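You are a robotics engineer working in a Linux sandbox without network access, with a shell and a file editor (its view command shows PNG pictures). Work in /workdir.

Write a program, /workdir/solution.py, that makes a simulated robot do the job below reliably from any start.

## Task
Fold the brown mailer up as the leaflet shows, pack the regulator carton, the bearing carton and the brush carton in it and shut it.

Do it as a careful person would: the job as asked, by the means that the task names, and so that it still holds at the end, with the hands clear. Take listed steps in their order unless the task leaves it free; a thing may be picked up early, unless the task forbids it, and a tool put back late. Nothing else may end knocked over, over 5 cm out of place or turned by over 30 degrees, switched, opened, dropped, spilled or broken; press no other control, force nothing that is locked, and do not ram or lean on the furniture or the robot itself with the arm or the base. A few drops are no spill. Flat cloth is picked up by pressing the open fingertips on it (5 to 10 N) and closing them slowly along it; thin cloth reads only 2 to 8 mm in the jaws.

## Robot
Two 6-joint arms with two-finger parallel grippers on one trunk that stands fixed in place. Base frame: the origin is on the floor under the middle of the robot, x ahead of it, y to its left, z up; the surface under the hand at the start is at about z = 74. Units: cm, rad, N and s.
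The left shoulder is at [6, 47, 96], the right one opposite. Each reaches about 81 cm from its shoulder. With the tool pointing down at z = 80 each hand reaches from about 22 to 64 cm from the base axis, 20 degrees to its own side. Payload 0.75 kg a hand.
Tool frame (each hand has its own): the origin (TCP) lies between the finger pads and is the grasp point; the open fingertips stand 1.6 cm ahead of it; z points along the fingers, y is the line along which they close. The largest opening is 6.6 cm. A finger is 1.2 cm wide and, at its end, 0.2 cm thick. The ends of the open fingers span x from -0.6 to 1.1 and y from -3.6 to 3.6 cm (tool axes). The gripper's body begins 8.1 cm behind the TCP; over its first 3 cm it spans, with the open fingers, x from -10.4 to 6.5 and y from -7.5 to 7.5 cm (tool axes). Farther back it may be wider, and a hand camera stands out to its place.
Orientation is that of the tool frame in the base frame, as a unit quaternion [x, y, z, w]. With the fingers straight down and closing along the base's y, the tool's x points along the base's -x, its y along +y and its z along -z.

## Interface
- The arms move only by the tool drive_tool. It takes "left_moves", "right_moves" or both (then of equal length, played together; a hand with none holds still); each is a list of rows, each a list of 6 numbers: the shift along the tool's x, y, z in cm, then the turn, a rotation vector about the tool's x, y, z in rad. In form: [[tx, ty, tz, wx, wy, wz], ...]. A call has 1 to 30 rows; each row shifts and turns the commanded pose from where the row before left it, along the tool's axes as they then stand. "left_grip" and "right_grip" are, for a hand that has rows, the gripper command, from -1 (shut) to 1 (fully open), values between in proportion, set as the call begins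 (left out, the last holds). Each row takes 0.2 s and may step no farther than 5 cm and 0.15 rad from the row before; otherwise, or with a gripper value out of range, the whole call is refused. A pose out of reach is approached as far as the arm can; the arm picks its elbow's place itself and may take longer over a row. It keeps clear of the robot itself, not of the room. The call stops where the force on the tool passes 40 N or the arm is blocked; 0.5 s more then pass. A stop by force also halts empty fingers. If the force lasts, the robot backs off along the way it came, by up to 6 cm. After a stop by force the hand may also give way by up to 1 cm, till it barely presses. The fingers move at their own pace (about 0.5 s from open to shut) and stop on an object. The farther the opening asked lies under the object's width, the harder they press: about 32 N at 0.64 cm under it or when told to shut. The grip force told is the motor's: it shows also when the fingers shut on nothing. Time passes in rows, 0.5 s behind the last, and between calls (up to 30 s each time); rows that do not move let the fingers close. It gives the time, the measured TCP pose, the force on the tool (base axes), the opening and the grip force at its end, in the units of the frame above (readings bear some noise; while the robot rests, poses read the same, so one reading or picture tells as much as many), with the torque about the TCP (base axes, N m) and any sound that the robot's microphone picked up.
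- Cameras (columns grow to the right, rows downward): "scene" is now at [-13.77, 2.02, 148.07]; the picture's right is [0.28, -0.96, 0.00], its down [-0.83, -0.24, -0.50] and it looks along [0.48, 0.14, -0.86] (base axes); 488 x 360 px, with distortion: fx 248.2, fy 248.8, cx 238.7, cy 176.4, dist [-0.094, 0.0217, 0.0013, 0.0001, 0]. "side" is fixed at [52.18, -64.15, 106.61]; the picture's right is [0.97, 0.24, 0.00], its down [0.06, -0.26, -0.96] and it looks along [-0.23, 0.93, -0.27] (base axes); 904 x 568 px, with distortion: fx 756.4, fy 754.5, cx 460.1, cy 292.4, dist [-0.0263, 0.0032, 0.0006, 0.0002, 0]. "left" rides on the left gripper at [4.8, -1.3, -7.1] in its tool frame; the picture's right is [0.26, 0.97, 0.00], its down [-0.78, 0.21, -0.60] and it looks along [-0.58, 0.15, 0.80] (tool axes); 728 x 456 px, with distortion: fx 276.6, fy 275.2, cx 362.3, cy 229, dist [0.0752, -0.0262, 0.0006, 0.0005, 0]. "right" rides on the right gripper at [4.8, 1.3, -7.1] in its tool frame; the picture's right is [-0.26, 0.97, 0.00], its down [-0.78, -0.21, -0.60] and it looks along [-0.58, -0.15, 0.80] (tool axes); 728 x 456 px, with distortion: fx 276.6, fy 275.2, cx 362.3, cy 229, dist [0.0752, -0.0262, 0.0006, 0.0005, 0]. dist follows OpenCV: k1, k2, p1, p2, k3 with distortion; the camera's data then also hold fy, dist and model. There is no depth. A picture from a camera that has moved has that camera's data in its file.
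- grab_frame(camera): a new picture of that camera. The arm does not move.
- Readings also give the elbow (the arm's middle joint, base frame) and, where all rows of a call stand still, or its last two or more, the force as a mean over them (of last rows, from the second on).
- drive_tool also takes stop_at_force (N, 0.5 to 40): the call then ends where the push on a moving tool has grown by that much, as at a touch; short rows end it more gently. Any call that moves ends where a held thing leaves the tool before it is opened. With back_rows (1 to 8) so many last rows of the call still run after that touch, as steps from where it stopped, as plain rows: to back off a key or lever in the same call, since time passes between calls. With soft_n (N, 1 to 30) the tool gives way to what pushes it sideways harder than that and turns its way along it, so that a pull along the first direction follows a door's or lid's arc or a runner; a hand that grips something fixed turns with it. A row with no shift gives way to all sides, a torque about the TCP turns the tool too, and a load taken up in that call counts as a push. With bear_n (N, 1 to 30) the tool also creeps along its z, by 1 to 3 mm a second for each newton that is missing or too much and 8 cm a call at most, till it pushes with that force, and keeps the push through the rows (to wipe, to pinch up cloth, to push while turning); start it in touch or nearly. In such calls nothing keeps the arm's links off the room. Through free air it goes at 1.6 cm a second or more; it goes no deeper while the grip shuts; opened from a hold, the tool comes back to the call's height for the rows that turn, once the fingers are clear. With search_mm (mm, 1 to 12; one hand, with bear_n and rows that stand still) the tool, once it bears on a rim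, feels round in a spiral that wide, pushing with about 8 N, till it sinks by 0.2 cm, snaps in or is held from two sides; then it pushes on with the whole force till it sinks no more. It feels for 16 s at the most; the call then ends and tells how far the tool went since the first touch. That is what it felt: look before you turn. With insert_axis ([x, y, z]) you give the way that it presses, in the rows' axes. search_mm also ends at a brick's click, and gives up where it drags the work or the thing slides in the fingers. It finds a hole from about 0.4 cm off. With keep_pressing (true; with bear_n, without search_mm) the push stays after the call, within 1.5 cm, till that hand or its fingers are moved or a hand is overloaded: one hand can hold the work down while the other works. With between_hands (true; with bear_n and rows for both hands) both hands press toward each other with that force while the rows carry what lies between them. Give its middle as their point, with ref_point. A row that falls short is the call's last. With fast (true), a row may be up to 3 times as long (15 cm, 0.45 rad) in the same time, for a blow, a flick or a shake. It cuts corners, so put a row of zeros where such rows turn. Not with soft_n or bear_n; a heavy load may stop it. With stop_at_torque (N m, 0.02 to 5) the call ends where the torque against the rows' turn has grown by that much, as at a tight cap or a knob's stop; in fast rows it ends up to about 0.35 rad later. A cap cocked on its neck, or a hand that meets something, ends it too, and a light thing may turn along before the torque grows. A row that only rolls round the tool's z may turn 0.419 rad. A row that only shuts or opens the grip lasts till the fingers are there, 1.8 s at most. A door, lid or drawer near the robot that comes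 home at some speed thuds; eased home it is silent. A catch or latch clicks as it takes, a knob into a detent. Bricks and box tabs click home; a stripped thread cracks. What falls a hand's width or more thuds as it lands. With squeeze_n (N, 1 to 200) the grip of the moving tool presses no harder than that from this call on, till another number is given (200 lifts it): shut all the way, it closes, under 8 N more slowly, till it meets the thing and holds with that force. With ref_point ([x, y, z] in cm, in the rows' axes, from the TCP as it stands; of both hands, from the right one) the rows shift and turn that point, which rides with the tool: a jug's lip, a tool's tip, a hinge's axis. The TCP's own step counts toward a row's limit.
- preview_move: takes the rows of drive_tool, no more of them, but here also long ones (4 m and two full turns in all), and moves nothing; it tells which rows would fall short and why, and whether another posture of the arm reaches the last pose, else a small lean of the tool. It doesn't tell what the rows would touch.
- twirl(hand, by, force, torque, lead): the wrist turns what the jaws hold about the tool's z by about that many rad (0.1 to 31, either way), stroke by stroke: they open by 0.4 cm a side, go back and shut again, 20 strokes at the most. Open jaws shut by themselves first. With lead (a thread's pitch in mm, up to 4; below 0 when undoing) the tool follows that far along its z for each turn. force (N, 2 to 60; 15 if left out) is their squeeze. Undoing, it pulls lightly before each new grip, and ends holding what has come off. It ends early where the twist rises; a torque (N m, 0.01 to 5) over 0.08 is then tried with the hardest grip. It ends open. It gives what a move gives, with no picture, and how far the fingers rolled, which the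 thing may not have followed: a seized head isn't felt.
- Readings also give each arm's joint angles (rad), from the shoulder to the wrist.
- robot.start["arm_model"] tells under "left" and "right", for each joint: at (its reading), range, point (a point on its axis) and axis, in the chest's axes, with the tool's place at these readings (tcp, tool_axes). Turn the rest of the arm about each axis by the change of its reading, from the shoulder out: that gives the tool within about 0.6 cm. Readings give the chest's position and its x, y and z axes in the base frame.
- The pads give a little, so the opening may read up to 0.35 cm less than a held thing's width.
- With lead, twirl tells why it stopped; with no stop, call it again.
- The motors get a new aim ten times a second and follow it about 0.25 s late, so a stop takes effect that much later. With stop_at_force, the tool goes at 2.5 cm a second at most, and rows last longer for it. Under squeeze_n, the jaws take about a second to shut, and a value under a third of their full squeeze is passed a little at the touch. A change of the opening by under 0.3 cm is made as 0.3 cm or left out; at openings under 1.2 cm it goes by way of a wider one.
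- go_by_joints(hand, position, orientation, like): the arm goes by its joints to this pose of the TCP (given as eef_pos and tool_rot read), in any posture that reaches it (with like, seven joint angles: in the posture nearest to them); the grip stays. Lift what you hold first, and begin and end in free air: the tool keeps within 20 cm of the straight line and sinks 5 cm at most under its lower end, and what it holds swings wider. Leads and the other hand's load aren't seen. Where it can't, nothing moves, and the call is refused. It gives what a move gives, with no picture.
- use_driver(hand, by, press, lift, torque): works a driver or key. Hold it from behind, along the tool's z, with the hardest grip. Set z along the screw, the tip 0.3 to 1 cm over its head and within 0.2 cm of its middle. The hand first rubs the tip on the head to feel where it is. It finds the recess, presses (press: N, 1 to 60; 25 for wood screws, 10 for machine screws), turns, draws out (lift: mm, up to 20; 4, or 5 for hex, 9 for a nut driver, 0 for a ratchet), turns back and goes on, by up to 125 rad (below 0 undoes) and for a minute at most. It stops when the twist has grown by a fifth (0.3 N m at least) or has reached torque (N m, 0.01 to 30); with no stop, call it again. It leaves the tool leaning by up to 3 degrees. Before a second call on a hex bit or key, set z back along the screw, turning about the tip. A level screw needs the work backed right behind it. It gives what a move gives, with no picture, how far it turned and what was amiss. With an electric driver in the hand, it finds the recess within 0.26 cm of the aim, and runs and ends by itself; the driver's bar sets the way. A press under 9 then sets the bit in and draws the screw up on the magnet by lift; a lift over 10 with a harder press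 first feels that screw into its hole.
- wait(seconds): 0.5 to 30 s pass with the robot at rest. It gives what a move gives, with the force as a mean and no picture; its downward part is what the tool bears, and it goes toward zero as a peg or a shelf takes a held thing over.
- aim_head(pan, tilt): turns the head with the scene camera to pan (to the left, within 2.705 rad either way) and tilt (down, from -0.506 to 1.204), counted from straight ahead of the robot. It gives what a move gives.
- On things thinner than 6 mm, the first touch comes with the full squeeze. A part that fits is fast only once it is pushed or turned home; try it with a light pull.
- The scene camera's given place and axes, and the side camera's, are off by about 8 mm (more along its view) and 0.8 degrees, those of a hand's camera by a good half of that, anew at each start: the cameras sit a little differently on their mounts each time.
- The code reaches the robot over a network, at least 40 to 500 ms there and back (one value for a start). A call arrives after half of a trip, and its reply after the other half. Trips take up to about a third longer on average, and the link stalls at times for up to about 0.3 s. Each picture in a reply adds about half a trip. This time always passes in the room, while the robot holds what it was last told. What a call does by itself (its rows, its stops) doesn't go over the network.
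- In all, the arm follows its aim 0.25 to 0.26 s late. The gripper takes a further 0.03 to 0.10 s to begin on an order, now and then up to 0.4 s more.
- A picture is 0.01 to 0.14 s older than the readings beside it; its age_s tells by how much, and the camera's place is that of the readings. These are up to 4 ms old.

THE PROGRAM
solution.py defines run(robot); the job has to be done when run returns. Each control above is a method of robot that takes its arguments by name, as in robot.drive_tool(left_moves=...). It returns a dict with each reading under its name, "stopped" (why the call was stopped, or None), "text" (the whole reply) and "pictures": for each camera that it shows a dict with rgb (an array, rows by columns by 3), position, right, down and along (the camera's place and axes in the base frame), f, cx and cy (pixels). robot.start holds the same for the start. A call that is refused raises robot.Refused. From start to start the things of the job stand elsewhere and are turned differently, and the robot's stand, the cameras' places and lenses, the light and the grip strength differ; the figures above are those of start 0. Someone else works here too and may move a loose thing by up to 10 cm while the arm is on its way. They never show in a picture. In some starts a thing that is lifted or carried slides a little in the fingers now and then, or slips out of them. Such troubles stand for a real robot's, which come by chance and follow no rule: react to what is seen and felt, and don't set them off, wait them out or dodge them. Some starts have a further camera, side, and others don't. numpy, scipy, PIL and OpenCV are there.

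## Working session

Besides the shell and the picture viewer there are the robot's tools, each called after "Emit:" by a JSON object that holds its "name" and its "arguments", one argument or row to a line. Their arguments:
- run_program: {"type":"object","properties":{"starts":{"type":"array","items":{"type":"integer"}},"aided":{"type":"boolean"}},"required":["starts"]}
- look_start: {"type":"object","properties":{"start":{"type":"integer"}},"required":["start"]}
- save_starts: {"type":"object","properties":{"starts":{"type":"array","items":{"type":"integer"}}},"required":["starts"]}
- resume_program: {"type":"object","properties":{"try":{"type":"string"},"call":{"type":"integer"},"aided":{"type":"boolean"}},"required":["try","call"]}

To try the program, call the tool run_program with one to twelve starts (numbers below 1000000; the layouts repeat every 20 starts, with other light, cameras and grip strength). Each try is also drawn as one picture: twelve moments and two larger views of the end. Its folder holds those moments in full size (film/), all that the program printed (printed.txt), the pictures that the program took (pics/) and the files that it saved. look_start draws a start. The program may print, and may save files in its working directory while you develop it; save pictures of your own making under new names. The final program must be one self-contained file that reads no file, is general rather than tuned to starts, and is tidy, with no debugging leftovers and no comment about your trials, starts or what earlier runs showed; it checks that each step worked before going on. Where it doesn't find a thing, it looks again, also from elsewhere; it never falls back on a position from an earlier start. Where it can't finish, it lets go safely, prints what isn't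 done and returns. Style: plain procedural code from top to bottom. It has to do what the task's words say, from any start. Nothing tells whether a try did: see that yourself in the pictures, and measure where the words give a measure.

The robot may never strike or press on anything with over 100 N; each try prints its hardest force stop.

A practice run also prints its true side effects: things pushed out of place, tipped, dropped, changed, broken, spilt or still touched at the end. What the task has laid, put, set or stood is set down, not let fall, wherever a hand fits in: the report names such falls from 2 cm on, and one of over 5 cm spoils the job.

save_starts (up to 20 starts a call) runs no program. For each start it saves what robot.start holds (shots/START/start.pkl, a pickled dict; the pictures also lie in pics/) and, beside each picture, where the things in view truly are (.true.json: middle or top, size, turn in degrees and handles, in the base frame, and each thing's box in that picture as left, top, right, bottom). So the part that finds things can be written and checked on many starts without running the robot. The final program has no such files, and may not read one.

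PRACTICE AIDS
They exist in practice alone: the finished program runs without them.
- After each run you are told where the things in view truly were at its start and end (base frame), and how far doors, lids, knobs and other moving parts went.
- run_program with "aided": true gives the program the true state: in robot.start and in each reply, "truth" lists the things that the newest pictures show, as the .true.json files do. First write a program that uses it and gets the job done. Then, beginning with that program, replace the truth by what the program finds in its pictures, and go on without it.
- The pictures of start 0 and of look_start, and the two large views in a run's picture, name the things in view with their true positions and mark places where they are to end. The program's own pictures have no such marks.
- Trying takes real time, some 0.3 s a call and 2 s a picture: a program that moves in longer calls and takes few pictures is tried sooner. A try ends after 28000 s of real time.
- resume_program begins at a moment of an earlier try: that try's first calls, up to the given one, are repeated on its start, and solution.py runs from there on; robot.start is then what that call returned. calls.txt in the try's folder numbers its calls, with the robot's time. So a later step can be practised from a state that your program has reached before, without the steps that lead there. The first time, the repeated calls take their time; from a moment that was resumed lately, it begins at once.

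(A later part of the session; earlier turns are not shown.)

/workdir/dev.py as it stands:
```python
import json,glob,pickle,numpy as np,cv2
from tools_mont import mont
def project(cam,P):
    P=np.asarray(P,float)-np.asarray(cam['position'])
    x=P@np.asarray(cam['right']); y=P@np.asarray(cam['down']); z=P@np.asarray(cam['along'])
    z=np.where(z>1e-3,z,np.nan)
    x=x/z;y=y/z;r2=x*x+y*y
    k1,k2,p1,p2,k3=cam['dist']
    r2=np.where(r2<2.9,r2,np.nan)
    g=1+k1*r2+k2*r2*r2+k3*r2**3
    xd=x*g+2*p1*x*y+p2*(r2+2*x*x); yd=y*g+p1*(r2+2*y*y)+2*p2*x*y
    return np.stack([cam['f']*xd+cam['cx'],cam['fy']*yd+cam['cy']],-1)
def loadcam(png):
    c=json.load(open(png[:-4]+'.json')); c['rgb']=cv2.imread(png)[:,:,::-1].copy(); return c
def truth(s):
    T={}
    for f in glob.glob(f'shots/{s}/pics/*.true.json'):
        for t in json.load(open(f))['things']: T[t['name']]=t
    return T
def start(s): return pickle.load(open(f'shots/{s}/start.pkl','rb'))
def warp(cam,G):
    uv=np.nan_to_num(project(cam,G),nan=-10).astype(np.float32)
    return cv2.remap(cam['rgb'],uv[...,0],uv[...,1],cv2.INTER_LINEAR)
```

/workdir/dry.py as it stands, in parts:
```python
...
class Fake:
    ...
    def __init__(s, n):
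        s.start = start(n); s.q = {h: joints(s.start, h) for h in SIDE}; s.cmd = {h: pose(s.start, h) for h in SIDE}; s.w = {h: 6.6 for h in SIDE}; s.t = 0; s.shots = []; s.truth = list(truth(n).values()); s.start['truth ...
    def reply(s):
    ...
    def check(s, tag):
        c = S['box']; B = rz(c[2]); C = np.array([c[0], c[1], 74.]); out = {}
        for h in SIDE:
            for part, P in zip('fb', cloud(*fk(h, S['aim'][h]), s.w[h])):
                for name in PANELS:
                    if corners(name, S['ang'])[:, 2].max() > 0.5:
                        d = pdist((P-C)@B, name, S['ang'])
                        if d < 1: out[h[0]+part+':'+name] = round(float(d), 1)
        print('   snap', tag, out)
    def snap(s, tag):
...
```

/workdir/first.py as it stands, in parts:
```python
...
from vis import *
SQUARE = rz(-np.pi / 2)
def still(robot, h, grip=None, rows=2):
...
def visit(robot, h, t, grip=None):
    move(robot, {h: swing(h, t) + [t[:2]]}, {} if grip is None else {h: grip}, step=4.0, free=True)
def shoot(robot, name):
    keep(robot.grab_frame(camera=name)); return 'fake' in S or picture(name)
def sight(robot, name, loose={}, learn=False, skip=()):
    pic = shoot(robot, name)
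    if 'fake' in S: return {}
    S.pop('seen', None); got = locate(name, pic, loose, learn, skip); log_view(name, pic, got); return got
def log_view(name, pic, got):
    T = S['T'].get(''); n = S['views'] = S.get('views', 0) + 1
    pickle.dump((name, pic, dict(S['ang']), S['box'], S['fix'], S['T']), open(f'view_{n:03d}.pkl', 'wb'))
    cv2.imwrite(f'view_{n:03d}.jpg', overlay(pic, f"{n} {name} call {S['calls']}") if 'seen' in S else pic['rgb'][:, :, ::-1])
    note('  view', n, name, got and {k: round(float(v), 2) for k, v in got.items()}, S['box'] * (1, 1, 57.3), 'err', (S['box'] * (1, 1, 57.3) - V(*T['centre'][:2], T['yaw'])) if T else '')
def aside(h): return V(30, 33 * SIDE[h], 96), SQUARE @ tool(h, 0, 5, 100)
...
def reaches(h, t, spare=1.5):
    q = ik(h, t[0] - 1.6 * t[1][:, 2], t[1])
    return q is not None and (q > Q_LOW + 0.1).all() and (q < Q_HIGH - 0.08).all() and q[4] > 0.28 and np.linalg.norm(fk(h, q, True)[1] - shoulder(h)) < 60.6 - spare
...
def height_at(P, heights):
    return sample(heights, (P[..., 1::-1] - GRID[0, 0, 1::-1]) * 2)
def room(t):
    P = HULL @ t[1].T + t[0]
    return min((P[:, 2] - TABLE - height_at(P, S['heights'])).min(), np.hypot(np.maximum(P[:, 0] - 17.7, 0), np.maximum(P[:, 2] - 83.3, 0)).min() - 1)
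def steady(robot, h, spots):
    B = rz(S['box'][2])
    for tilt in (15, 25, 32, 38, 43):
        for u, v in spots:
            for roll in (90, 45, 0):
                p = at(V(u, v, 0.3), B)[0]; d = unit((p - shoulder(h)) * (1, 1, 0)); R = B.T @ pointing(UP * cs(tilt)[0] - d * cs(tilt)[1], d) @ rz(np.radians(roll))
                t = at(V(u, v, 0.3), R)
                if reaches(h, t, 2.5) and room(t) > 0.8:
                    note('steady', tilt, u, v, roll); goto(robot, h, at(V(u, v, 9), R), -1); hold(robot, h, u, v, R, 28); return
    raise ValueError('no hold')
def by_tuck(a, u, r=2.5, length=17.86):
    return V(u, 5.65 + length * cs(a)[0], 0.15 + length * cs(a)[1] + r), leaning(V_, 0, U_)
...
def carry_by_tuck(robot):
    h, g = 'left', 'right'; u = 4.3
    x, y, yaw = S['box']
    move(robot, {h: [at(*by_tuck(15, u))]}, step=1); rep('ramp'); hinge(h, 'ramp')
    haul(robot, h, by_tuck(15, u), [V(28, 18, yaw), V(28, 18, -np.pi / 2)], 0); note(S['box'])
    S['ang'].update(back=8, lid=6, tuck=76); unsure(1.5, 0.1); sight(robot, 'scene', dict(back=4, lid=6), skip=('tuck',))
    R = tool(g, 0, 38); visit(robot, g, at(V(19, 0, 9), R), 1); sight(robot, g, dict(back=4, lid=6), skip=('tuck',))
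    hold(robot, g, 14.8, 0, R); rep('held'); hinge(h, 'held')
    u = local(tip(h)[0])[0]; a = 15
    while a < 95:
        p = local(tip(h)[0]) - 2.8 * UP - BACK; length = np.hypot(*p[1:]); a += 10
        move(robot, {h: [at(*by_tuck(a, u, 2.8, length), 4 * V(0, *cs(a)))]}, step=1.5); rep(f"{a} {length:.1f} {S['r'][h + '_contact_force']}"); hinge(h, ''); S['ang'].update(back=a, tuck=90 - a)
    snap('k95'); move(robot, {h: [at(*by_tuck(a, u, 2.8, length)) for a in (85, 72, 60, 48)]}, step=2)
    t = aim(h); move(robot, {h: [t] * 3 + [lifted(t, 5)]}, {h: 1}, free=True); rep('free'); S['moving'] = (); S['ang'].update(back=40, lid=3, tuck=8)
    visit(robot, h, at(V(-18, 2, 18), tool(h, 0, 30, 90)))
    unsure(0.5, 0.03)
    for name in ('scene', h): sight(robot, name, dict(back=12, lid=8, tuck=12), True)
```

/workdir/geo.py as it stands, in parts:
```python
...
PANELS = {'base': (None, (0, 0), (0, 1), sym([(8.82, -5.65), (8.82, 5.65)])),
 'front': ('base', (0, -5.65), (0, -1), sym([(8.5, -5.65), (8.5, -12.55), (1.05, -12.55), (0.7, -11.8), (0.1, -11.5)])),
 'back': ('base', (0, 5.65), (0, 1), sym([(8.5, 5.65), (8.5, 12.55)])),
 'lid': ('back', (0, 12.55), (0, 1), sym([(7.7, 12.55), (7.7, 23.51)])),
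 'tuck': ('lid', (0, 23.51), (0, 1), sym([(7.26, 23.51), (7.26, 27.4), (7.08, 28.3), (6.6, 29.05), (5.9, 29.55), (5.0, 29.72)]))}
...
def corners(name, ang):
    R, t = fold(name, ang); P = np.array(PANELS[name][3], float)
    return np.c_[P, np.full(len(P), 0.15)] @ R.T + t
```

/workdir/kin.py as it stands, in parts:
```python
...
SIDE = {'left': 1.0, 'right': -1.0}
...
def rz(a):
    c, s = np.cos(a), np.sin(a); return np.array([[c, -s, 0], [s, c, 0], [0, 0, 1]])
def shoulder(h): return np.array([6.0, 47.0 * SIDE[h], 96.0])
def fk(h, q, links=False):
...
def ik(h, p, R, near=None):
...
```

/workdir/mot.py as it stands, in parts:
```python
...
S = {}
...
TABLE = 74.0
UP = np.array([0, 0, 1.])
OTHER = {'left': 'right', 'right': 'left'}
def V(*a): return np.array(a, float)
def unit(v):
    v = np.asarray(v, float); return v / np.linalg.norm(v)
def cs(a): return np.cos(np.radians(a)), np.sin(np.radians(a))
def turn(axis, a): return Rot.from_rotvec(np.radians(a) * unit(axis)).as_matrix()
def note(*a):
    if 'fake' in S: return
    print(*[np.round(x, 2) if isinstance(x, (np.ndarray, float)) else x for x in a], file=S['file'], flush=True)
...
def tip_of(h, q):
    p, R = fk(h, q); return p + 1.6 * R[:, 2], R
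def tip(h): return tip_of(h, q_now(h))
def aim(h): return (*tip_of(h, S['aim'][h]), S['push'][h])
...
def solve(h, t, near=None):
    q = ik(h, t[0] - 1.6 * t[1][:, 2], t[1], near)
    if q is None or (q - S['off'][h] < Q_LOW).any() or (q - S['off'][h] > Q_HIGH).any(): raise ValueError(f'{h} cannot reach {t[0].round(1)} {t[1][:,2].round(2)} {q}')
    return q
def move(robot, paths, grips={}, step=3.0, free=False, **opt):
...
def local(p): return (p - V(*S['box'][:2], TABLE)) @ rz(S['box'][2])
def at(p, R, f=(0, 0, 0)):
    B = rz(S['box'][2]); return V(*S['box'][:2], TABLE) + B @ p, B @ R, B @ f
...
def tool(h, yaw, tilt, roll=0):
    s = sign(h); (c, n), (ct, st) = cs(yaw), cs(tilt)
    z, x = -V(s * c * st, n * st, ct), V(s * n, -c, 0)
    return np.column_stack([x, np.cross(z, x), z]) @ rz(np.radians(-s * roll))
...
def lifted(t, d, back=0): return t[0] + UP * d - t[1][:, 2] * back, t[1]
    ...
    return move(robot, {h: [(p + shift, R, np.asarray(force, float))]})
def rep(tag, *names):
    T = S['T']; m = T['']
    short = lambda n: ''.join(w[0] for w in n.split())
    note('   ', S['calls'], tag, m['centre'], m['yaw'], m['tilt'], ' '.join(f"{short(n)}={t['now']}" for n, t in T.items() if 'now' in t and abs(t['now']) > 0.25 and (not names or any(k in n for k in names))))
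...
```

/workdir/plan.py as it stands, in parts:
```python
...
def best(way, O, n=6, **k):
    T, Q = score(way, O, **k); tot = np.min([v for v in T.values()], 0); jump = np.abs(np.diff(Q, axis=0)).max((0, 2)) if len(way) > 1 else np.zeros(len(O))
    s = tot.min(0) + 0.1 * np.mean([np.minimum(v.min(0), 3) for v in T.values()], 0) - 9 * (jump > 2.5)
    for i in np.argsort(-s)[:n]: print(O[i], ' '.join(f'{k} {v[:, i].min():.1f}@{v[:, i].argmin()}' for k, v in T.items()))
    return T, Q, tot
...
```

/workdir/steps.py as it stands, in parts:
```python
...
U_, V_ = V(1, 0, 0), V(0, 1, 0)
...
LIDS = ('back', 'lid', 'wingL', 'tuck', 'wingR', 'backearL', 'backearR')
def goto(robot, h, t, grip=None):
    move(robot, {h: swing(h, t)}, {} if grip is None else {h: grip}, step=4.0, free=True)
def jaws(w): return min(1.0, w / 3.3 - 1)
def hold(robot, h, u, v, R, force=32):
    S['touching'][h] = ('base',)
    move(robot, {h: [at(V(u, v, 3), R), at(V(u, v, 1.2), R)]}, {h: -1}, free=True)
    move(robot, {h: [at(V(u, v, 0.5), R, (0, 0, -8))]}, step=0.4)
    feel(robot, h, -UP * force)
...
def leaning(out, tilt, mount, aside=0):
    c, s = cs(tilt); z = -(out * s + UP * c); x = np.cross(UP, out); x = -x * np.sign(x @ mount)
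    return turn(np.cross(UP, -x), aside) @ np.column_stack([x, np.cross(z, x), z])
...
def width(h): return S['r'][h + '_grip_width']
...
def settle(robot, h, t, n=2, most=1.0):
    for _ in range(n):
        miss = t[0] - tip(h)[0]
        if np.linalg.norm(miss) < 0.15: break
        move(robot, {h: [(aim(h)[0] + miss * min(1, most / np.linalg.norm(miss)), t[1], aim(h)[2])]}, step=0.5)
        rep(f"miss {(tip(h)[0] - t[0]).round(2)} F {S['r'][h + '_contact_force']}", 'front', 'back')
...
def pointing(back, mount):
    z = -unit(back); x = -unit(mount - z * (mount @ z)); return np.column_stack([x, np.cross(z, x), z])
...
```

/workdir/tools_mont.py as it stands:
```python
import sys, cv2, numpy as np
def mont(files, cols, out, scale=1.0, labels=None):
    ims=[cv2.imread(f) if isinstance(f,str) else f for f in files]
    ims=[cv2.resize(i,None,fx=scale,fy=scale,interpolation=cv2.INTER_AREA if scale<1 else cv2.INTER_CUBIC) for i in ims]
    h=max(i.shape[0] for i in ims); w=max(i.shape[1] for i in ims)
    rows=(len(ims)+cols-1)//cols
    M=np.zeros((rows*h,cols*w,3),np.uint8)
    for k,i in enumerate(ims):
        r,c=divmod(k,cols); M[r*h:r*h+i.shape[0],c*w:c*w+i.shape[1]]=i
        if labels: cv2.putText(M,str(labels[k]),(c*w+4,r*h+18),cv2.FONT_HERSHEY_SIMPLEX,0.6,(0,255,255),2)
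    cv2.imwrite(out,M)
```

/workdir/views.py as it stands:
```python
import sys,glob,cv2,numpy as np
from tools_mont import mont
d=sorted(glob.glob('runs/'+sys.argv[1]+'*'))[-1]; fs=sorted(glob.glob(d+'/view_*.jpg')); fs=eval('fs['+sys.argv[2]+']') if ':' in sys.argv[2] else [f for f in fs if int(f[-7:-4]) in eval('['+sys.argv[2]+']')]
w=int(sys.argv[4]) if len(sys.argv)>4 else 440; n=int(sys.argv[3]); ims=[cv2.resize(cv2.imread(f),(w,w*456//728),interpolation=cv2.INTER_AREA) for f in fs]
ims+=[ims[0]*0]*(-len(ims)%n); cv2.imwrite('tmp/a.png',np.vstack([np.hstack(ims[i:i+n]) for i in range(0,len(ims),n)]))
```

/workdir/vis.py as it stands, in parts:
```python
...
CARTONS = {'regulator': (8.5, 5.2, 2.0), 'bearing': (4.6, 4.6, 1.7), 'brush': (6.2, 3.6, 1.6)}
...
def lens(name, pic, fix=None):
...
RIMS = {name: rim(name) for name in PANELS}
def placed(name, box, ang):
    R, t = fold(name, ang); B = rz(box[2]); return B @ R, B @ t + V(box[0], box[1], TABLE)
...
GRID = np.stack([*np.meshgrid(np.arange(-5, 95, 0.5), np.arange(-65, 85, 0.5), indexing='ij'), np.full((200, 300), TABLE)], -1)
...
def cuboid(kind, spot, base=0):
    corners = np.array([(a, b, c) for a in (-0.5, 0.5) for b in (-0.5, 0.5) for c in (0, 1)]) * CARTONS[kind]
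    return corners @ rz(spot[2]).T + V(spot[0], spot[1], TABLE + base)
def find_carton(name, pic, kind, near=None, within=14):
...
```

View /workdir/tmp/a.png

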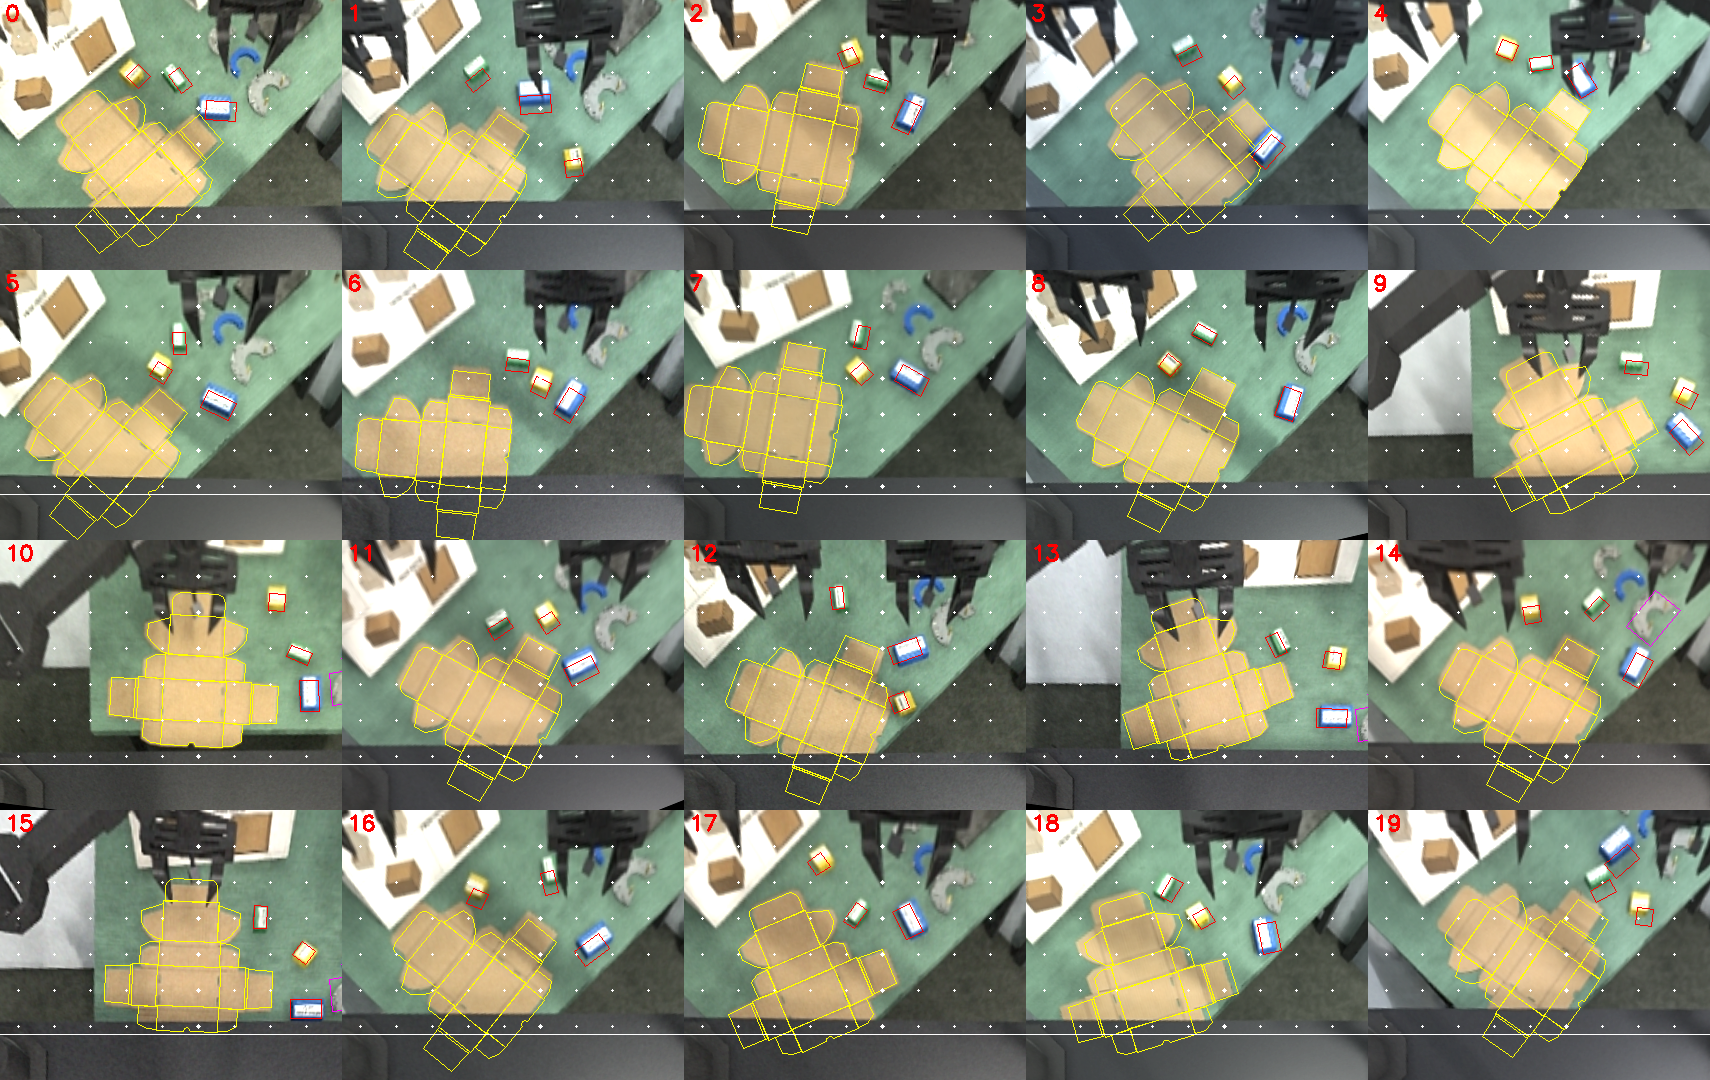

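```bash
cd /workdir; cat > pack.py <<'E'
from first import *
from scipy.spatial import cKDTree
BALLS = np.array([(0, y, -2.5, 2) for y in (-4, 4)] + [(0, y, -6.5, 3) for y in (-3.8, 3.8)] + [(0, y, -11, 4) for y in (-4.5, 0, 4.5)] + [(4.3, 0, -10.6, 2.8), (-6, 0, -13, 3.5), (-9.5, 0, -13.3, 3.8), (0, 0, -16, 3.8), (0, 0, -21.6, 3.8)])
TRAY = dict(front=90, back=90, **{n + s: 90 for n in ('outer', 'top', 'inner', 'frontear', 'backear') for s in 'LR'})
def mailer_points():
    parts = [(P * k + P.mean(0) * (1 - k)) @ R.T + t for name, (P, _, _) in RIMS.items() for R, t in [placed(name, S['box'], S['ang'])] for k in (1, 0.5)]
    P = np.vstack(parts); return cKDTree(np.vstack([P[P[:, 2] > TABLE + 1], [0, 0, 0]]))
def gap(h, t, mailer):
    elbow, wrist, _, _ = fk(h, ik(h, t[0] - 1.6 * t[1][:, 2], t[1]), True)
    centres = np.vstack([BALLS[:, :3] @ t[1].T + t[0], np.linspace(wrist, elbow, 9)[1:]])
    return (mailer.query(centres)[0] - np.r_[BALLS[:, 3], [3.5] * 8]).min()
def astride(yaw, lean, mount):
    along = V(np.cos(yaw), np.sin(yaw), 0)
    return pointing(UP * cs(lean)[0] + along * cs(lean)[1], along * mount)
def grasps(kind, spot):
    for lean in (0, 12, 22, 30, 38, 45):
        for skew in {'regulator': (0,), 'bearing': (0, -10, 10), 'brush': (0, -10, 10, -20, 20)}[kind]:
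            for quarter in range(0, 4, 1 if kind == 'bearing' else 2):
                for mount in (-1, 1):
                    yield lean, skew, spot[2] + np.radians(90 * quarter + skew), mount
E
cat > tmp/s2.py <<'E'
import sys; sys.path.insert(0,'/workdir')
from pack import *
from dev import truth
TS={s:truth(s) for s in range(20)}
S['heights']=np.zeros(GRID.shape[:2])
for tray in (None,(38.5,7,-90),(33,5,-90),(30,7,-90),(28,8,-90),(30,6,-60)):
    S['ang']=dict(TRAY) if tray else {}; S['box']=V(*(tray or (30,7,0)))*(1,1,np.pi/180); M=mailer_points(); bad=[]; leans=[]
    for s in range(20):
        for k in CARTONS:
            t=TS[s][k+' carton']; spot=V(*t['centre'][:2],np.radians(t['yaw'])); best=(-9,)
            u,v,_=local(V(*spot[:2],74)) if not tray else (V(*spot[:2],74)-V(38.5,7,74))@SQUARE
            if tray and (abs(u)<29 and abs(v)<10 or abs(u)<20 and -19<v<13.5): continue
            for lean,skew,yaw,mount in grasps(k,spot):
                R=astride(yaw,lean,mount); T=(V(*spot[:2],74.5),R)
                for h in SIDE:
                    if reaches(h,T,1.2) and reaches(h,lifted(T,3,4),1.2) and room(T)>1.5:
                        g=min(3,gap(h,T,M),gap(h,lifted(T,3,4),M))
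                        if g>best[0]: best=(round(g,1),h[0],lean,skew)
            if best[0]<1.5: bad.append(f'{s}{k[:3]}{best}'.replace(' ','').replace('np.float64',''))
            else: leans.append(best[2])
    print(tray,len(bad),*bad, np.unique(leans,return_counts=True))
E
python tmp/s2.py
```

```text
None 6 0bru(-9,) 8bru(-9,) 14bru(-9,) 15reg(-9,) 19reg(-9,) 19bru(-9,) (array([ 0, 12, 22, 30, 38, 45]), array([27, 11,  3,  7,  5,  1]))
(38.5, 7, -90) 12 0bru(-9,) 2bru((-0.2),'r',45,-10) 3bea((-0.3),'r',30,10) 4reg((0.9),'r',30,0) 5bru((-2.5),'l',30,-20) 7bru((-0.9),'l',38,-20) 8bru(-9,) 11bea((0.6),'r',30,10) 14bru(-9,) 15reg(-9,) 19reg(-9,) 19bru(-9,) (array([ 0, 12, 22, 30, 38, 45]), array([13,  5,  1,  3,  3,  2]))
(33, 5, -90) 7 0bru(-9,) 5bru((1.0),'l',30,-20) 8bru(-9,) 14bru(-9,) 15reg(-9,) 19reg(-9,) 19bru(-9,) (array([ 0, 12, 22, 30, 38, 45]), array([13,  5,  2,  6,  5,  1]))
(30, 7, -90) 6 0bru(-9,) 8bru(-9,) 14bru(-9,) 15reg(-9,) 19reg(-9,) 19bru(-9,) (array([ 0, 12, 22, 30, 38, 45]), array([13,  5,  2,  7,  5,  1]))
(28, 8, -90) 6 0bru(-9,) 8bru(-9,) 14bru(-9,) 15reg(-9,) 19reg(-9,) 19bru(-9,) (array([ 0, 12, 22, 30, 38, 45]), array([13,  5,  2,  7,  5,  1]))
(30, 6, -60) 6 0bru(-9,) 8bru(-9,) 14bru(-9,) 15reg(-9,) 19reg(-9,) 19bru(-9,) (array([ 0, 12, 22, 30, 38, 45]), array([13,  5,  2,  6,  5,  2]))
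```

```bash
cd /workdir; python - <<'E'
s=open('pack.py').read()
a=s.index("def astride")
s=s[:a]+'''def astride(yaw, lean, mount, tilt=0):
    along = V(np.cos(yaw), np.sin(yaw), 0)
    return turn(along, tilt) @ pointing(UP * cs(lean)[0] + along * cs(lean)[1], along * mount)
def grasps(kind, spot):
    for tilt in (0, -8, 8):
      for lean in (0, 12, 22, 30, 38, 45):
        for skew in {'regulator': (0,), 'bearing': (0, -10, 10), 'brush': (0, -12, 12, -25, 25)}[kind]:
            for quarter in range(0, 4, 1 if kind == 'bearing' else 2):
                for mount in (-1, 1):
                    yield lean, skew, spot[2] + np.radians(90 * quarter + skew), mount, tilt
'''
open('pack.py','w').write(s)
s=open('tmp/s2.py').read()
s=s.replace("(None,(38.5,7,-90),(33,5,-90),(30,7,-90),(28,8,-90),(30,6,-60))","(None,(31,2,-90),(30,3,-90),(29,3.5,-90),(30,2,-75),(30,2,-105))").replace("lean,skew,yaw,mount in","lean,skew,yaw,mount,tilt in").replace("astride(yaw,lean,mount)","astride(yaw,lean,mount,tilt)").replace("lean,skew)","lean,skew,tilt)").replace("room(T)>1.5","room(T)>1.2")
open('tmp/s2.py','w').write(s)
E
python tmp/s2.py
```

```text
None 4 8bru(-9,) 14bru(-9,) 15reg(-9,) 19reg(-9,) (array([ 0, 12, 22, 30, 38]), array([27, 11,  4,  7,  7]))
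(31, 2, -90) 5 0bru((-0.6),'l',38,-25,8) 8bru(-9,) 14bru(-9,) 15reg(-9,) 19reg(-9,) (array([ 0, 12, 22, 30, 38]), array([13,  5,  3,  7,  6]))
(30, 3, -90) 5 0bru((-0.8),'l',38,-25,8) 8bru(-9,) 14bru(-9,) 15reg(-9,) 19reg(-9,) (array([ 0, 12, 22, 30, 38]), array([13,  5,  3,  7,  6]))
(29, 3.5, -90) 5 0bru((-0.4),'l',38,-25,8) 8bru(-9,) 14bru(-9,) 15reg(-9,) 19reg(-9,) (array([ 0, 12, 22, 30, 38]), array([13,  5,  3,  7,  6]))
(30, 2, -75) 5 0bru((0.6),'l',38,-25,8) 8bru(-9,) 14bru(-9,) 15reg(-9,) 19reg(-9,) (array([ 0, 12, 22, 30, 38]), array([13,  5,  3,  7,  6]))
(30, 2, -105) 5 0bru((-0.8),'l',38,-25,8) 8bru(-9,) 14bru(-9,) 15reg(-9,) 19reg(-9,) (array([ 0, 12, 22, 30, 38]), array([13,  5,  3,  7,  6]))
```

```bash
cd /workdir
cat > pack.py <<'E'
from first import *
PACKING = V(32.5, 2, -np.pi / 2)
TRAY = dict(front=90, back=90, **{n + s: 90 for n in ('outer', 'top', 'inner', 'frontear', 'backear') for s in 'LR'})
SLOTS = {'regulator': (-2.2, 0.1, 0.3), 'bearing': (-2.8, -1.5, 2.3), 'brush': (3.1, -0.8, 0.3)}
def paint(image, P, value=1):
    cv2.fillConvexPoly(image, cv2.convexHull(((P[:, 1::-1] - GRID[0, 0, 1::-1]) * 8).round().astype(np.int32)), value, shift=2)
def grown(image, r):
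    return cv2.dilate(image, cv2.getStructuringElement(cv2.MORPH_ELLIPSE, (int(4 * r) | 1,) * 2))
def map_cartons(but=None):
    S['heights'] = S['relief'].copy()
    for kind, spot in S['cartons'].items():
        if kind != but: paint(S['heights'], cuboid(kind, spot), CARTONS[kind][2])
def spy(robot, name, kind, near=None):
    pic = shoot(robot, name)
    if 'fake' in S: return S['fake'].cartons[kind]
    got = find_carton(name, pic, kind, near); log_carton(name, pic, kind, got)
    return got[0] if got and got[1] > (0.25 if name in SIDE else 0.02) else None
def log_carton(name, pic, kind, got):
    n = S['views'] = S.get('views', 0) + 1; im = pic['rgb'][:, :, ::-1].copy(); T = S['T'].get(kind + ' carton')
    pickle.dump((name, pic, kind, S['box'], S['fix'], S['T']), open(f'view_{n:03d}.pkl', 'wb'))
    if got: cv2.polylines(im, [(cv2.convexHull(lens(name, pic)[0](cuboid(kind, got[0])).astype(np.float32)) * 4).astype(np.int32)], True, (0, 0, 255), 1, cv2.LINE_AA, 2)
    cv2.putText(im, f"{n} {name} {kind}", (5, 20), 0, 0.6, (255, 255, 255), 2); cv2.imwrite(f'view_{n:03d}.jpg', im)
    note('  view', n, name, kind, *((got[0] * (1, 1, 57.3), float(got[1])) if got else ()), 'true', T and (T['centre'], T['yaw']))
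def seek(robot, kind):
    for h in SIDE: visit(robot, h, aside(h), 1)
    spot = spy(robot, 'scene', kind)
    for h, yaw in (('right', 0), ('left', 0), ('right', -35), ('left', 35)):
        if spot is None:
            visit(robot, h, (aside(h)[0] + V(6, -8 * SIDE[h], 0), SQUARE @ tool(h, -40 - yaw * SIDE[h], 50, 90))); spot = spy(robot, h, kind); visit(robot, h, aside(h))
    if spot is None: raise Stuck(f'the {kind} carton is not to be seen')
    S['cartons'][kind] = spot
def list_cartons(robot):
    S['cartons'] = {}; S['relief'] = S['heights']
    for kind, size in CARTONS.items():
        seek(robot, kind)
        S['relief'][(np.linalg.norm(GRID[..., :2] - S['cartons'][kind][:2] - (0.8, 0), axis=-1) < np.hypot(*size[:2]) / 2 + 1.8) & (S['relief'] < 3)] = 0
def astride(yaw, lean, mount, tilt=0):
    along = V(np.cos(yaw), np.sin(yaw), 0)
    return turn(along, tilt) @ pointing(UP * cs(lean)[0] + along * cs(lean)[1], along * mount)
def workable(h, t, mailer, spare=1.3):
    return all(reaches(h, x, spare) and room(x) > 0.9 and gap(h, x, mailer) > 0.8 for x in (t, over(t)))
def over(t): return lifted(t, 3, 5)
def grasps(kind, spot, mailer, leans=(0, 12, 22, 30, 38, 45)):
    map_cartons(kind); skews = {'regulator': (0,), 'bearing': (0, -10, 10), 'brush': (0, -12, 12, -22, 22)}[kind]
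    ways = product(leans, skews, (0, -8, 8), range(0, 4, 1 if kind == 'bearing' else 2), (-1, 1), SIDE)
    for lean, skew, tilt, quarter, mount, h in sorted(ways, key=lambda w: w[0] + 2 * abs(w[1]) + 4 * abs(w[2])):
        yaw = spot[2] + np.radians(90 * quarter + skew); R = astride(yaw, lean, mount, tilt)
        off = (1.6 * mount * (kind == 'regulator') + 0.7 * mount * (kind == 'brush')) if lean == 0 else -0.7 * cs(lean)[1]
        t = V(spot[0] + off * np.cos(yaw), spot[1] + off * np.sin(yaw), TABLE + 0.65 + 0.5 * cs(lean)[1]), R
        if workable(h, t, mailer) and height_at(t[0] + np.outer((-1, 1), R[:, 1]) * (CARTONS[kind][1] / 2 + 0.8), S['heights']).max() < 1.5 + S.get('crowded', 0):
            yield dict(hand=h, pose=t, yaw=yaw, lean=lean, mount=mount, tilt=tilt, off=off)
def put_pose(grasp, spot):
    p = V(spot[0] + grasp['off'] * np.cos(spot[2]), spot[1] + grasp['off'] * np.sin(spot[2]), grasp['pose'][0][2])
    return p, astride(spot[2], grasp['lean'], grasp['mount'], grasp['tilt'])
def free_spots(kind, banned):
    map_cartons(kind); taken = grown(((S['heights'] > 0.5) | (banned > 0)).astype(np.uint8), np.hypot(*CARTONS[kind][:2]) / 2 + 1)
    return GRID[::3, ::3][taken[::3, ::3] == 0][:, :2]
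def find_put(kind, grasp, spots, mailer, later):
    h = grasp['hand']; far = np.linalg.norm(spots - shoulder(h)[:2], axis=1); ok = far < 59 + 21 * cs(grasp['lean'])[1]
    cost = np.linalg.norm(spots - grasp['pose'][0][:2], axis=1) * 0.3 + abs(far - 48)
    for x, y in spots[ok][np.argsort(cost[ok])][:40]:
        facing = np.arctan2(*(shoulder(h)[:2] - (x, y))[::-1])
        for yaw in facing + np.radians((0, 30, -30, 60, -60, 90, -90, 135, -135, 180)):
            spot = V(x, y, yaw); t = put_pose(grasp, spot)
            if workable(h, t, mailer, 2) and later(spot): return spot, t
def route(h, t, mailer, load=0):
    start = aim(h)[:2]; high = lambda x, z: (V(*x[0][:2], max(x[0][2], z)), x[1]); best = (-99, [t])
    between_ = (shoulder(h) + unit((start[0] + t[0] - 2 * shoulder(h)) * (1, 1, 0)) * 42) * (1, 1, 0) + UP * 90, aside(h)[1]
    for stops in ([t], [high(start, 88), high(t, 88), t], [between_, t], [high(start, 90), aside(h), t]):
        if not all(reaches(h, x, 0.5) for x in stops[:-1]): continue
        qs = [S['aim'][h]] + [solve(h, x) for x in stops]
        path = [tip_of(h, a + (b - a) * k) for a, b in zip(qs, qs[1:]) for k in np.linspace(0, 1, 2 + int(abs(b - a).max() / 0.09))[1:]]
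        worst = min(min(room(x), gap(h, x, mailer, load), x[0][2] - TABLE - height_at(x[0][None], S['heights'])[0] - load / 3) for x in path)
        if worst > best[0] + 0.2: best = worst, path
        if worst > 0.8: break
    note('   route', float(best[0])); return best[1]
def travel(robot, h, t, grip=None, load=0):
    return move(robot, {h: route(h, t, mailer_points(), load) + [t[:2]]}, {} if grip is None else {h: grip}, step=4.0, free=True)
def holding(h, kind): return 'fake' in S or abs(width(h) - CARTONS[kind][1] + 0.1) < 0.55
def clear_of(robot, h):
    g = OTHER[h]
    if np.linalg.norm(tip(g)[0] - aside(g)[0]) > 4: travel(robot, g, aside(g), 1)
def approach(robot, kind, plan):
    for _ in range(5):
        spot = S['cartons'][kind]; job = plan(spot)
        if job is None: return None
        h = job['hand']; clear_of(robot, h); map_cartons(); travel(robot, h, over(job['pose']), 1)
        seen = spy(robot, h, kind, spot)
        if seen is None: travel(robot, h, aside(h)); seek(robot, kind); continue
        S['cartons'][kind] = seen; job = plan(seen)
        if job and job['hand'] == h and np.linalg.norm(over(job['pose'])[0] - tip(h)[0]) < 2.5 and Rot.from_matrix(job['pose'][1].T @ tip(h)[1]).magnitude() < 0.5: return job
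    raise Stuck(f'no steady view of the {kind} carton')
def pick(robot, kind, grasp):
    h, t = grasp['hand'], grasp['pose']; above = lifted(t, 2.0, 0.5)
    move(robot, {h: [above, above]}, {h: jaws(CARTONS[kind][1] + 2.2)}, step=2, free=True); settle(robot, h, above)
    shift = aim(h)[0] - above[0]; move(robot, {h: [(t[0] + shift, t[1])] * 2}, step=0.8); miss = tip(h)[0] - t[0]
    if miss[2] < 0.55:
        move(robot, {h: [aim(h)] * 5}, {h: -1}, squeeze_n=22); grasp['pose'] = (V(*t[0][:2], tip(h)[0][2]), t[1]); note('   pick', kind, 'miss', miss, 'w', width(h), {k: v for k, v in grasp.items() if k != 'pose'})
        if holding(h, kind) and move(robot, {h: [lifted(tip(h), 1.5), over(t)]}, step=1.5, free=True) and holding(h, kind): return True
    note('   pick failed', miss, width(h))
    move(robot, {h: [tip(h)] * 3 + [over(t)]}, {h: 1}, squeeze_n=200, free=True); return False
def put(robot, kind, h, t, above):
    if travel(robot, h, above, load=CARTONS[kind][0] / 2) and holding(h, kind):
        settle(robot, h, above); shift = aim(h)[0] - above[0]
        move(robot, {h: [(t[0] + shift + UP, t[1])] * 2}, step=1.5); settle(robot, h, lifted(t, 1), 1, 0.5); shift = aim(h)[0] - t[0] - UP
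        move(robot, {h: [(t[0] + shift - 0.15 * UP, t[1])] * 3}, step=0.4); done = holding(h, kind); miss = tip(h)[0] - t[0]; note('   put', kind, miss, width(h), S['r'][h + '_contact_force'])
        if done and miss[2] > 1.2: return None
        move(robot, {h: [aim(h)] * 3}, {h: jaws(CARTONS[kind][1] + 0.6)}, squeeze_n=200); move(robot, {h: [(t[0] + shift + 2 * UP, t[1]), (above[0] + shift, above[1])]}, step=2, free=True)
        if 'fake' in S: S['fake'].cartons[kind] = S['next']
        return done
    note('   lost', kind, width(h), S['r']['text'][:200]); move(robot, {h: [tip(h)]}, {h: 1}, squeeze_n=200, free=True); return False
def rake_plan(kind, spot, mailer):
    map_cartons(kind)
    for lean in (35, 42, 48):
        for swing_ in (0, 15, -15, 30, -30):
            for h in SIDE:
                yaw = np.arctan2(*(shoulder(h)[:2] - spot[:2])[::-1]) + np.radians(swing_); along = V(np.cos(yaw), np.sin(yaw), 0)
                a, b, c = CARTONS[kind]; skew = spot[2] - yaw
                depth = min(a / 2 / max(abs(np.cos(skew)), 0.01), b / 2 / max(abs(np.sin(skew)), 0.01)) + 1.8 * min(abs(np.tan(skew)), 1 / max(abs(np.tan(skew)), 0.01))
                t = V(*spot[:2], TABLE + c - 0.35) - along * (depth + 2.4), astride(yaw, lean, -1)
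                lane = np.array([cuboid(kind, spot)[::2] + along * d for d in (2, 4, 6, 8)])
                if workable(h, t, mailer, 1.0) and height_at(lane, S['heights']).max() < 0.5: return dict(hand=h, pose=t, along=along, yaw=yaw, lean=lean)
def rake(robot, kind):
    job = approach(robot, kind, lambda spot: rake_plan(kind, spot, mailer_points()))
    if job is None: raise Stuck(f'the {kind} carton is out of reach')
    h, t = job['hand'], job['pose']; above = lifted(t, 1.5); note('   rake', kind, job['lean'])
    move(robot, {h: [above, above]}, {h: jaws(2.6)}, step=2, free=True); settle(robot, h, above); p = aim(h)[0] - 1.5 * UP
    move(robot, {h: [(p, t[1])] + [(p + job['along'] * d - 0.3 * UP, astride(job['yaw'], job['lean'] - d, -1)) for d in (2, 9)]}, step=0.8)
    move(robot, {h: [lifted(aim(h), 3), over(aim(h))]}, {h: 1}, free=True); S['cartons'][kind] = S['cartons'][kind] + job['along'] * 7
    if 'fake' in S: S['fake'].cartons[kind] = S['cartons'][kind]
    seen = spy(robot, h, kind, S['cartons'][kind])
    if seen is not None: S['cartons'][kind] = seen
def shift_carton(robot, kind, banned, later):
    def plan(spot):
        mailer = mailer_points(); spots = free_spots(kind, banned); tried = set()
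        for grasp in grasps(kind, spot, mailer):
            key = grasp['hand'], grasp['lean'], grasp['mount']
            if key not in tried:
                tried.add(key); goal = find_put(kind, grasp, spots, mailer, later)
                if goal: return dict(grasp, goal=goal[0])
    job = approach(robot, kind, plan)
    if job is None: return rake(robot, kind)
    if pick(robot, kind, job):
        t = put_pose(job, job['goal']); S['next'] = job['goal']; note('   to', job['goal'] * (1, 1, 57.3))
        if put(robot, kind, job['hand'], t, over(t)): S['cartons'][kind] = job['goal']
def swept(stops):
    zone = np.zeros(GRID.shape[:2], np.uint8)
    for (a, low), (b, _) in zip(stops, stops[1:]):
        for box in np.linspace(a, b, 16):
            for name in PANELS:
                if low or name not in LIDS: paint(zone, corners(name, {'tuck': 80}) @ rz(box[2]).T + V(*box[:2], 0))
    for u, v0, v1 in ((25.5, -6.5, 6.5), (16.5, -15, 10.5)):
        paint(zone, V((-u, v0, 0), (u, v0, 0), (u, v1, 0), (-u, v1, 0)) @ SQUARE.T + V(*FOLDING[:2], 0))
    return zone
def clear_bench(robot, stops):
    list_cartons(robot); zone = swept(stops); tray = mailer_points(PACKING, TRAY)
    lid = zone.copy()
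    for name in PANELS: paint(lid, corners(name, {}) @ rz(S['box'][2]).T + V(*S['box'][:2], 0))
    for _ in range(8):
        handy = lambda kind, spot: any(grasps(kind, spot, tray))
        todo = [kind for kind, spot in S['cartons'].items() if height_at(cuboid(kind, spot), grown(zone, 0.8)).max() > 0.5 or not handy(kind, spot)]
        if not todo: break
        kind = min(todo, key=lambda k: min(np.linalg.norm(S['cartons'][k][:2] - shoulder(h)[:2]) for h in SIDE)); note('clear', kind, todo)
        shift_carton(robot, kind, lid, lambda spot: handy(kind, spot))
    else: raise Stuck('the cartons lie in the way of the mailer')
    for h in SIDE: clear_of(robot, h)
    map_cartons()
def pack(robot, kind):
    def upright(spot): return next(grasps(kind, spot, mailer_points(), (0,)), None)
    for _ in range(7):
        job = approach(robot, kind, lambda spot: (lambda g: g if g and not g['tilt'] and abs(np.sin(2 * (g['yaw'] - spot[2]))) < 0.1 else None)(upright(spot)))
        if job is None:
            zone = np.zeros(GRID.shape[:2], np.uint8); paint(zone, V(*product((-11, 11), (-8, 8), (0,))) @ rz(S['box'][2]).T + V(*S['box'][:2], 0))
            shift_carton(robot, kind, zone, lambda spot: upright(spot) is not None); continue
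        h = job['hand']
        if not pick(robot, kind, job): continue
        u, v, z = SLOTS[kind]; S['box'] = S['boxes'][h]; R = leaning(U_, 0, -V_); S['next'] = V(0, 0, 0)
        t = at(V(u, v - abs(job['off']), z + job['pose'][0][2] - TABLE), R)
        if put(robot, kind, h, t, at(V(u, v - abs(job['off']), 10), R)): del S['cartons'][kind]; rep('packed ' + kind); return
    raise Stuck(f'the {kind} carton is not packed')
E
python - <<'E'
s=open('/workdir/first.py').read()
a=s.index("def steady("); b=s.index("def by_tuck(")
s=s[:a]+'''BALLS = np.array([(0, y, -2.5, 2) for y in (-3.3, 3.3)] + [(0, y, -6.5, 3) for y in (-3.1, 3.1)] + [(0, y, -11, 3.6) for y in (-4.5, 0, 4.5)] + [(4.1, 0, -10.6, 2.6), (-6, 0, -13, 3.3), (-9.3, 0, -13.3, 3.6), (0, 0, -16, 3.6), (0, 0, -21.6, 3.6)])
def mailer_points(box=None, ang=None):
    box, ang = (S['box'], S['ang']) if box is None else (box, ang)
    P = np.vstack([(P * k + P.mean(0) * (1 - k)) @ R.T + t for name, (P, _, _) in RIMS.items() for R, t in [placed(name, box, ang)] for k in (1, 0.5)])
    return cKDTree(np.vstack([P[P[:, 2] > TABLE + 1], [0, 0, 0]]))
def gap(h, t, mailer, load=0):
    q = ik(h, t[0] - 1.6 * t[1][:, 2], t[1])
    if q is None: return -9
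    elbow, wrist, _, _ = fk(h, q, True)
    centres = np.vstack([BALLS[:, :3] @ t[1].T + t[0], np.linspace(wrist, elbow, 9)[1:], t[0] + UP * load / 2])
    return (mailer.query(centres)[0] - np.r_[BALLS[:, 3], [3.4] * 8, load]).min()
def steady(robot, h, spots, ang={}):
    B = rz(S['box'][2]); mailer = mailer_points(S['box'], ang)
    for (u, v), tilt, aside_, roll in sorted(product(spots, (15, 25, 32, 38, 44), (0, 20, -20, 40, -40), (90, 60, 120, 30, 0)), key=lambda w: 12 * spots.index(w[0]) + w[1] + abs(w[2]) / 4):
        p = at(V(u, v, 0.3), B)[0]; d = turn(UP, aside_) @ unit((p - shoulder(h)) * (1, 1, 0)); R = B.T @ pointing(UP * cs(tilt)[0] - d * cs(tilt)[1], d) @ rz(np.radians(roll - 90 * bool(ang)))
        t = at(V(u, v, 0.3), R)
        if reaches(h, t, 2.5) and room(t) > 0.8 and gap(h, t, mailer) > -0.3:
            note('steady', tilt, u, v, aside_, roll); goto(robot, h, at(V(u, v, 9), R), -1); hold(robot, h, u, v, R, 28); return
    raise Stuck('no place to hold the mailer down')
'''+s[b:]
s=s.replace("SQUARE = rz(-np.pi / 2)","from itertools import product\nfrom scipy.spatial import cKDTree\nSQUARE = rz(-np.pi / 2)\nFOLDING, NEAR = V(38.5, 7, -np.pi / 2), V(28, 18, -np.pi / 2)\nclass Stuck(ValueError): pass")
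s=s.replace("np.maximum(P[:, 2] - 83.3, 0)).min() - 1)","np.maximum(P[:, 2] - 83.3, 0)).min() - 0.9)")
open('/workdir/first.py','w').write(s)
s=open('/workdir/dry.py').read()
s=s.replace("s.start['truth'] = s.truth","s.start['truth'] = s.truth; s.n = n\n        s.cartons = {k: np.array([*t['centre'][:2], np.radians(t['yaw'])]) for k in ('regulator', 'bearing', 'brush') for t in [truth(n)[k + ' carton']]}")
s=s.replace("        print('   snap', tag, out)","        if s.want: print('   snap', tag, out)")
open('/workdir/dry.py','w').write(s)
s=open('/workdir/mot.py').read()
s=s.replace("    if 'fake' in S: return\n    print(*[np","    if 'fake' in S and not S.get('talk'): return\n    print(*[np")
s=s.replace("def rep(tag, *names):\n","def rep(tag, *names):\n    if 'fake' in S or '' not in S['T']: return note('   ', S['calls'], tag) if 'fake' not in S else None\n")
open('/workdir/mot.py','w').write(s)
E
python views.py 046_start6 1 1 728; ls runs/046_start6/view_001.pkl
```

```text
runs/046_start6/view_001.pkl
```

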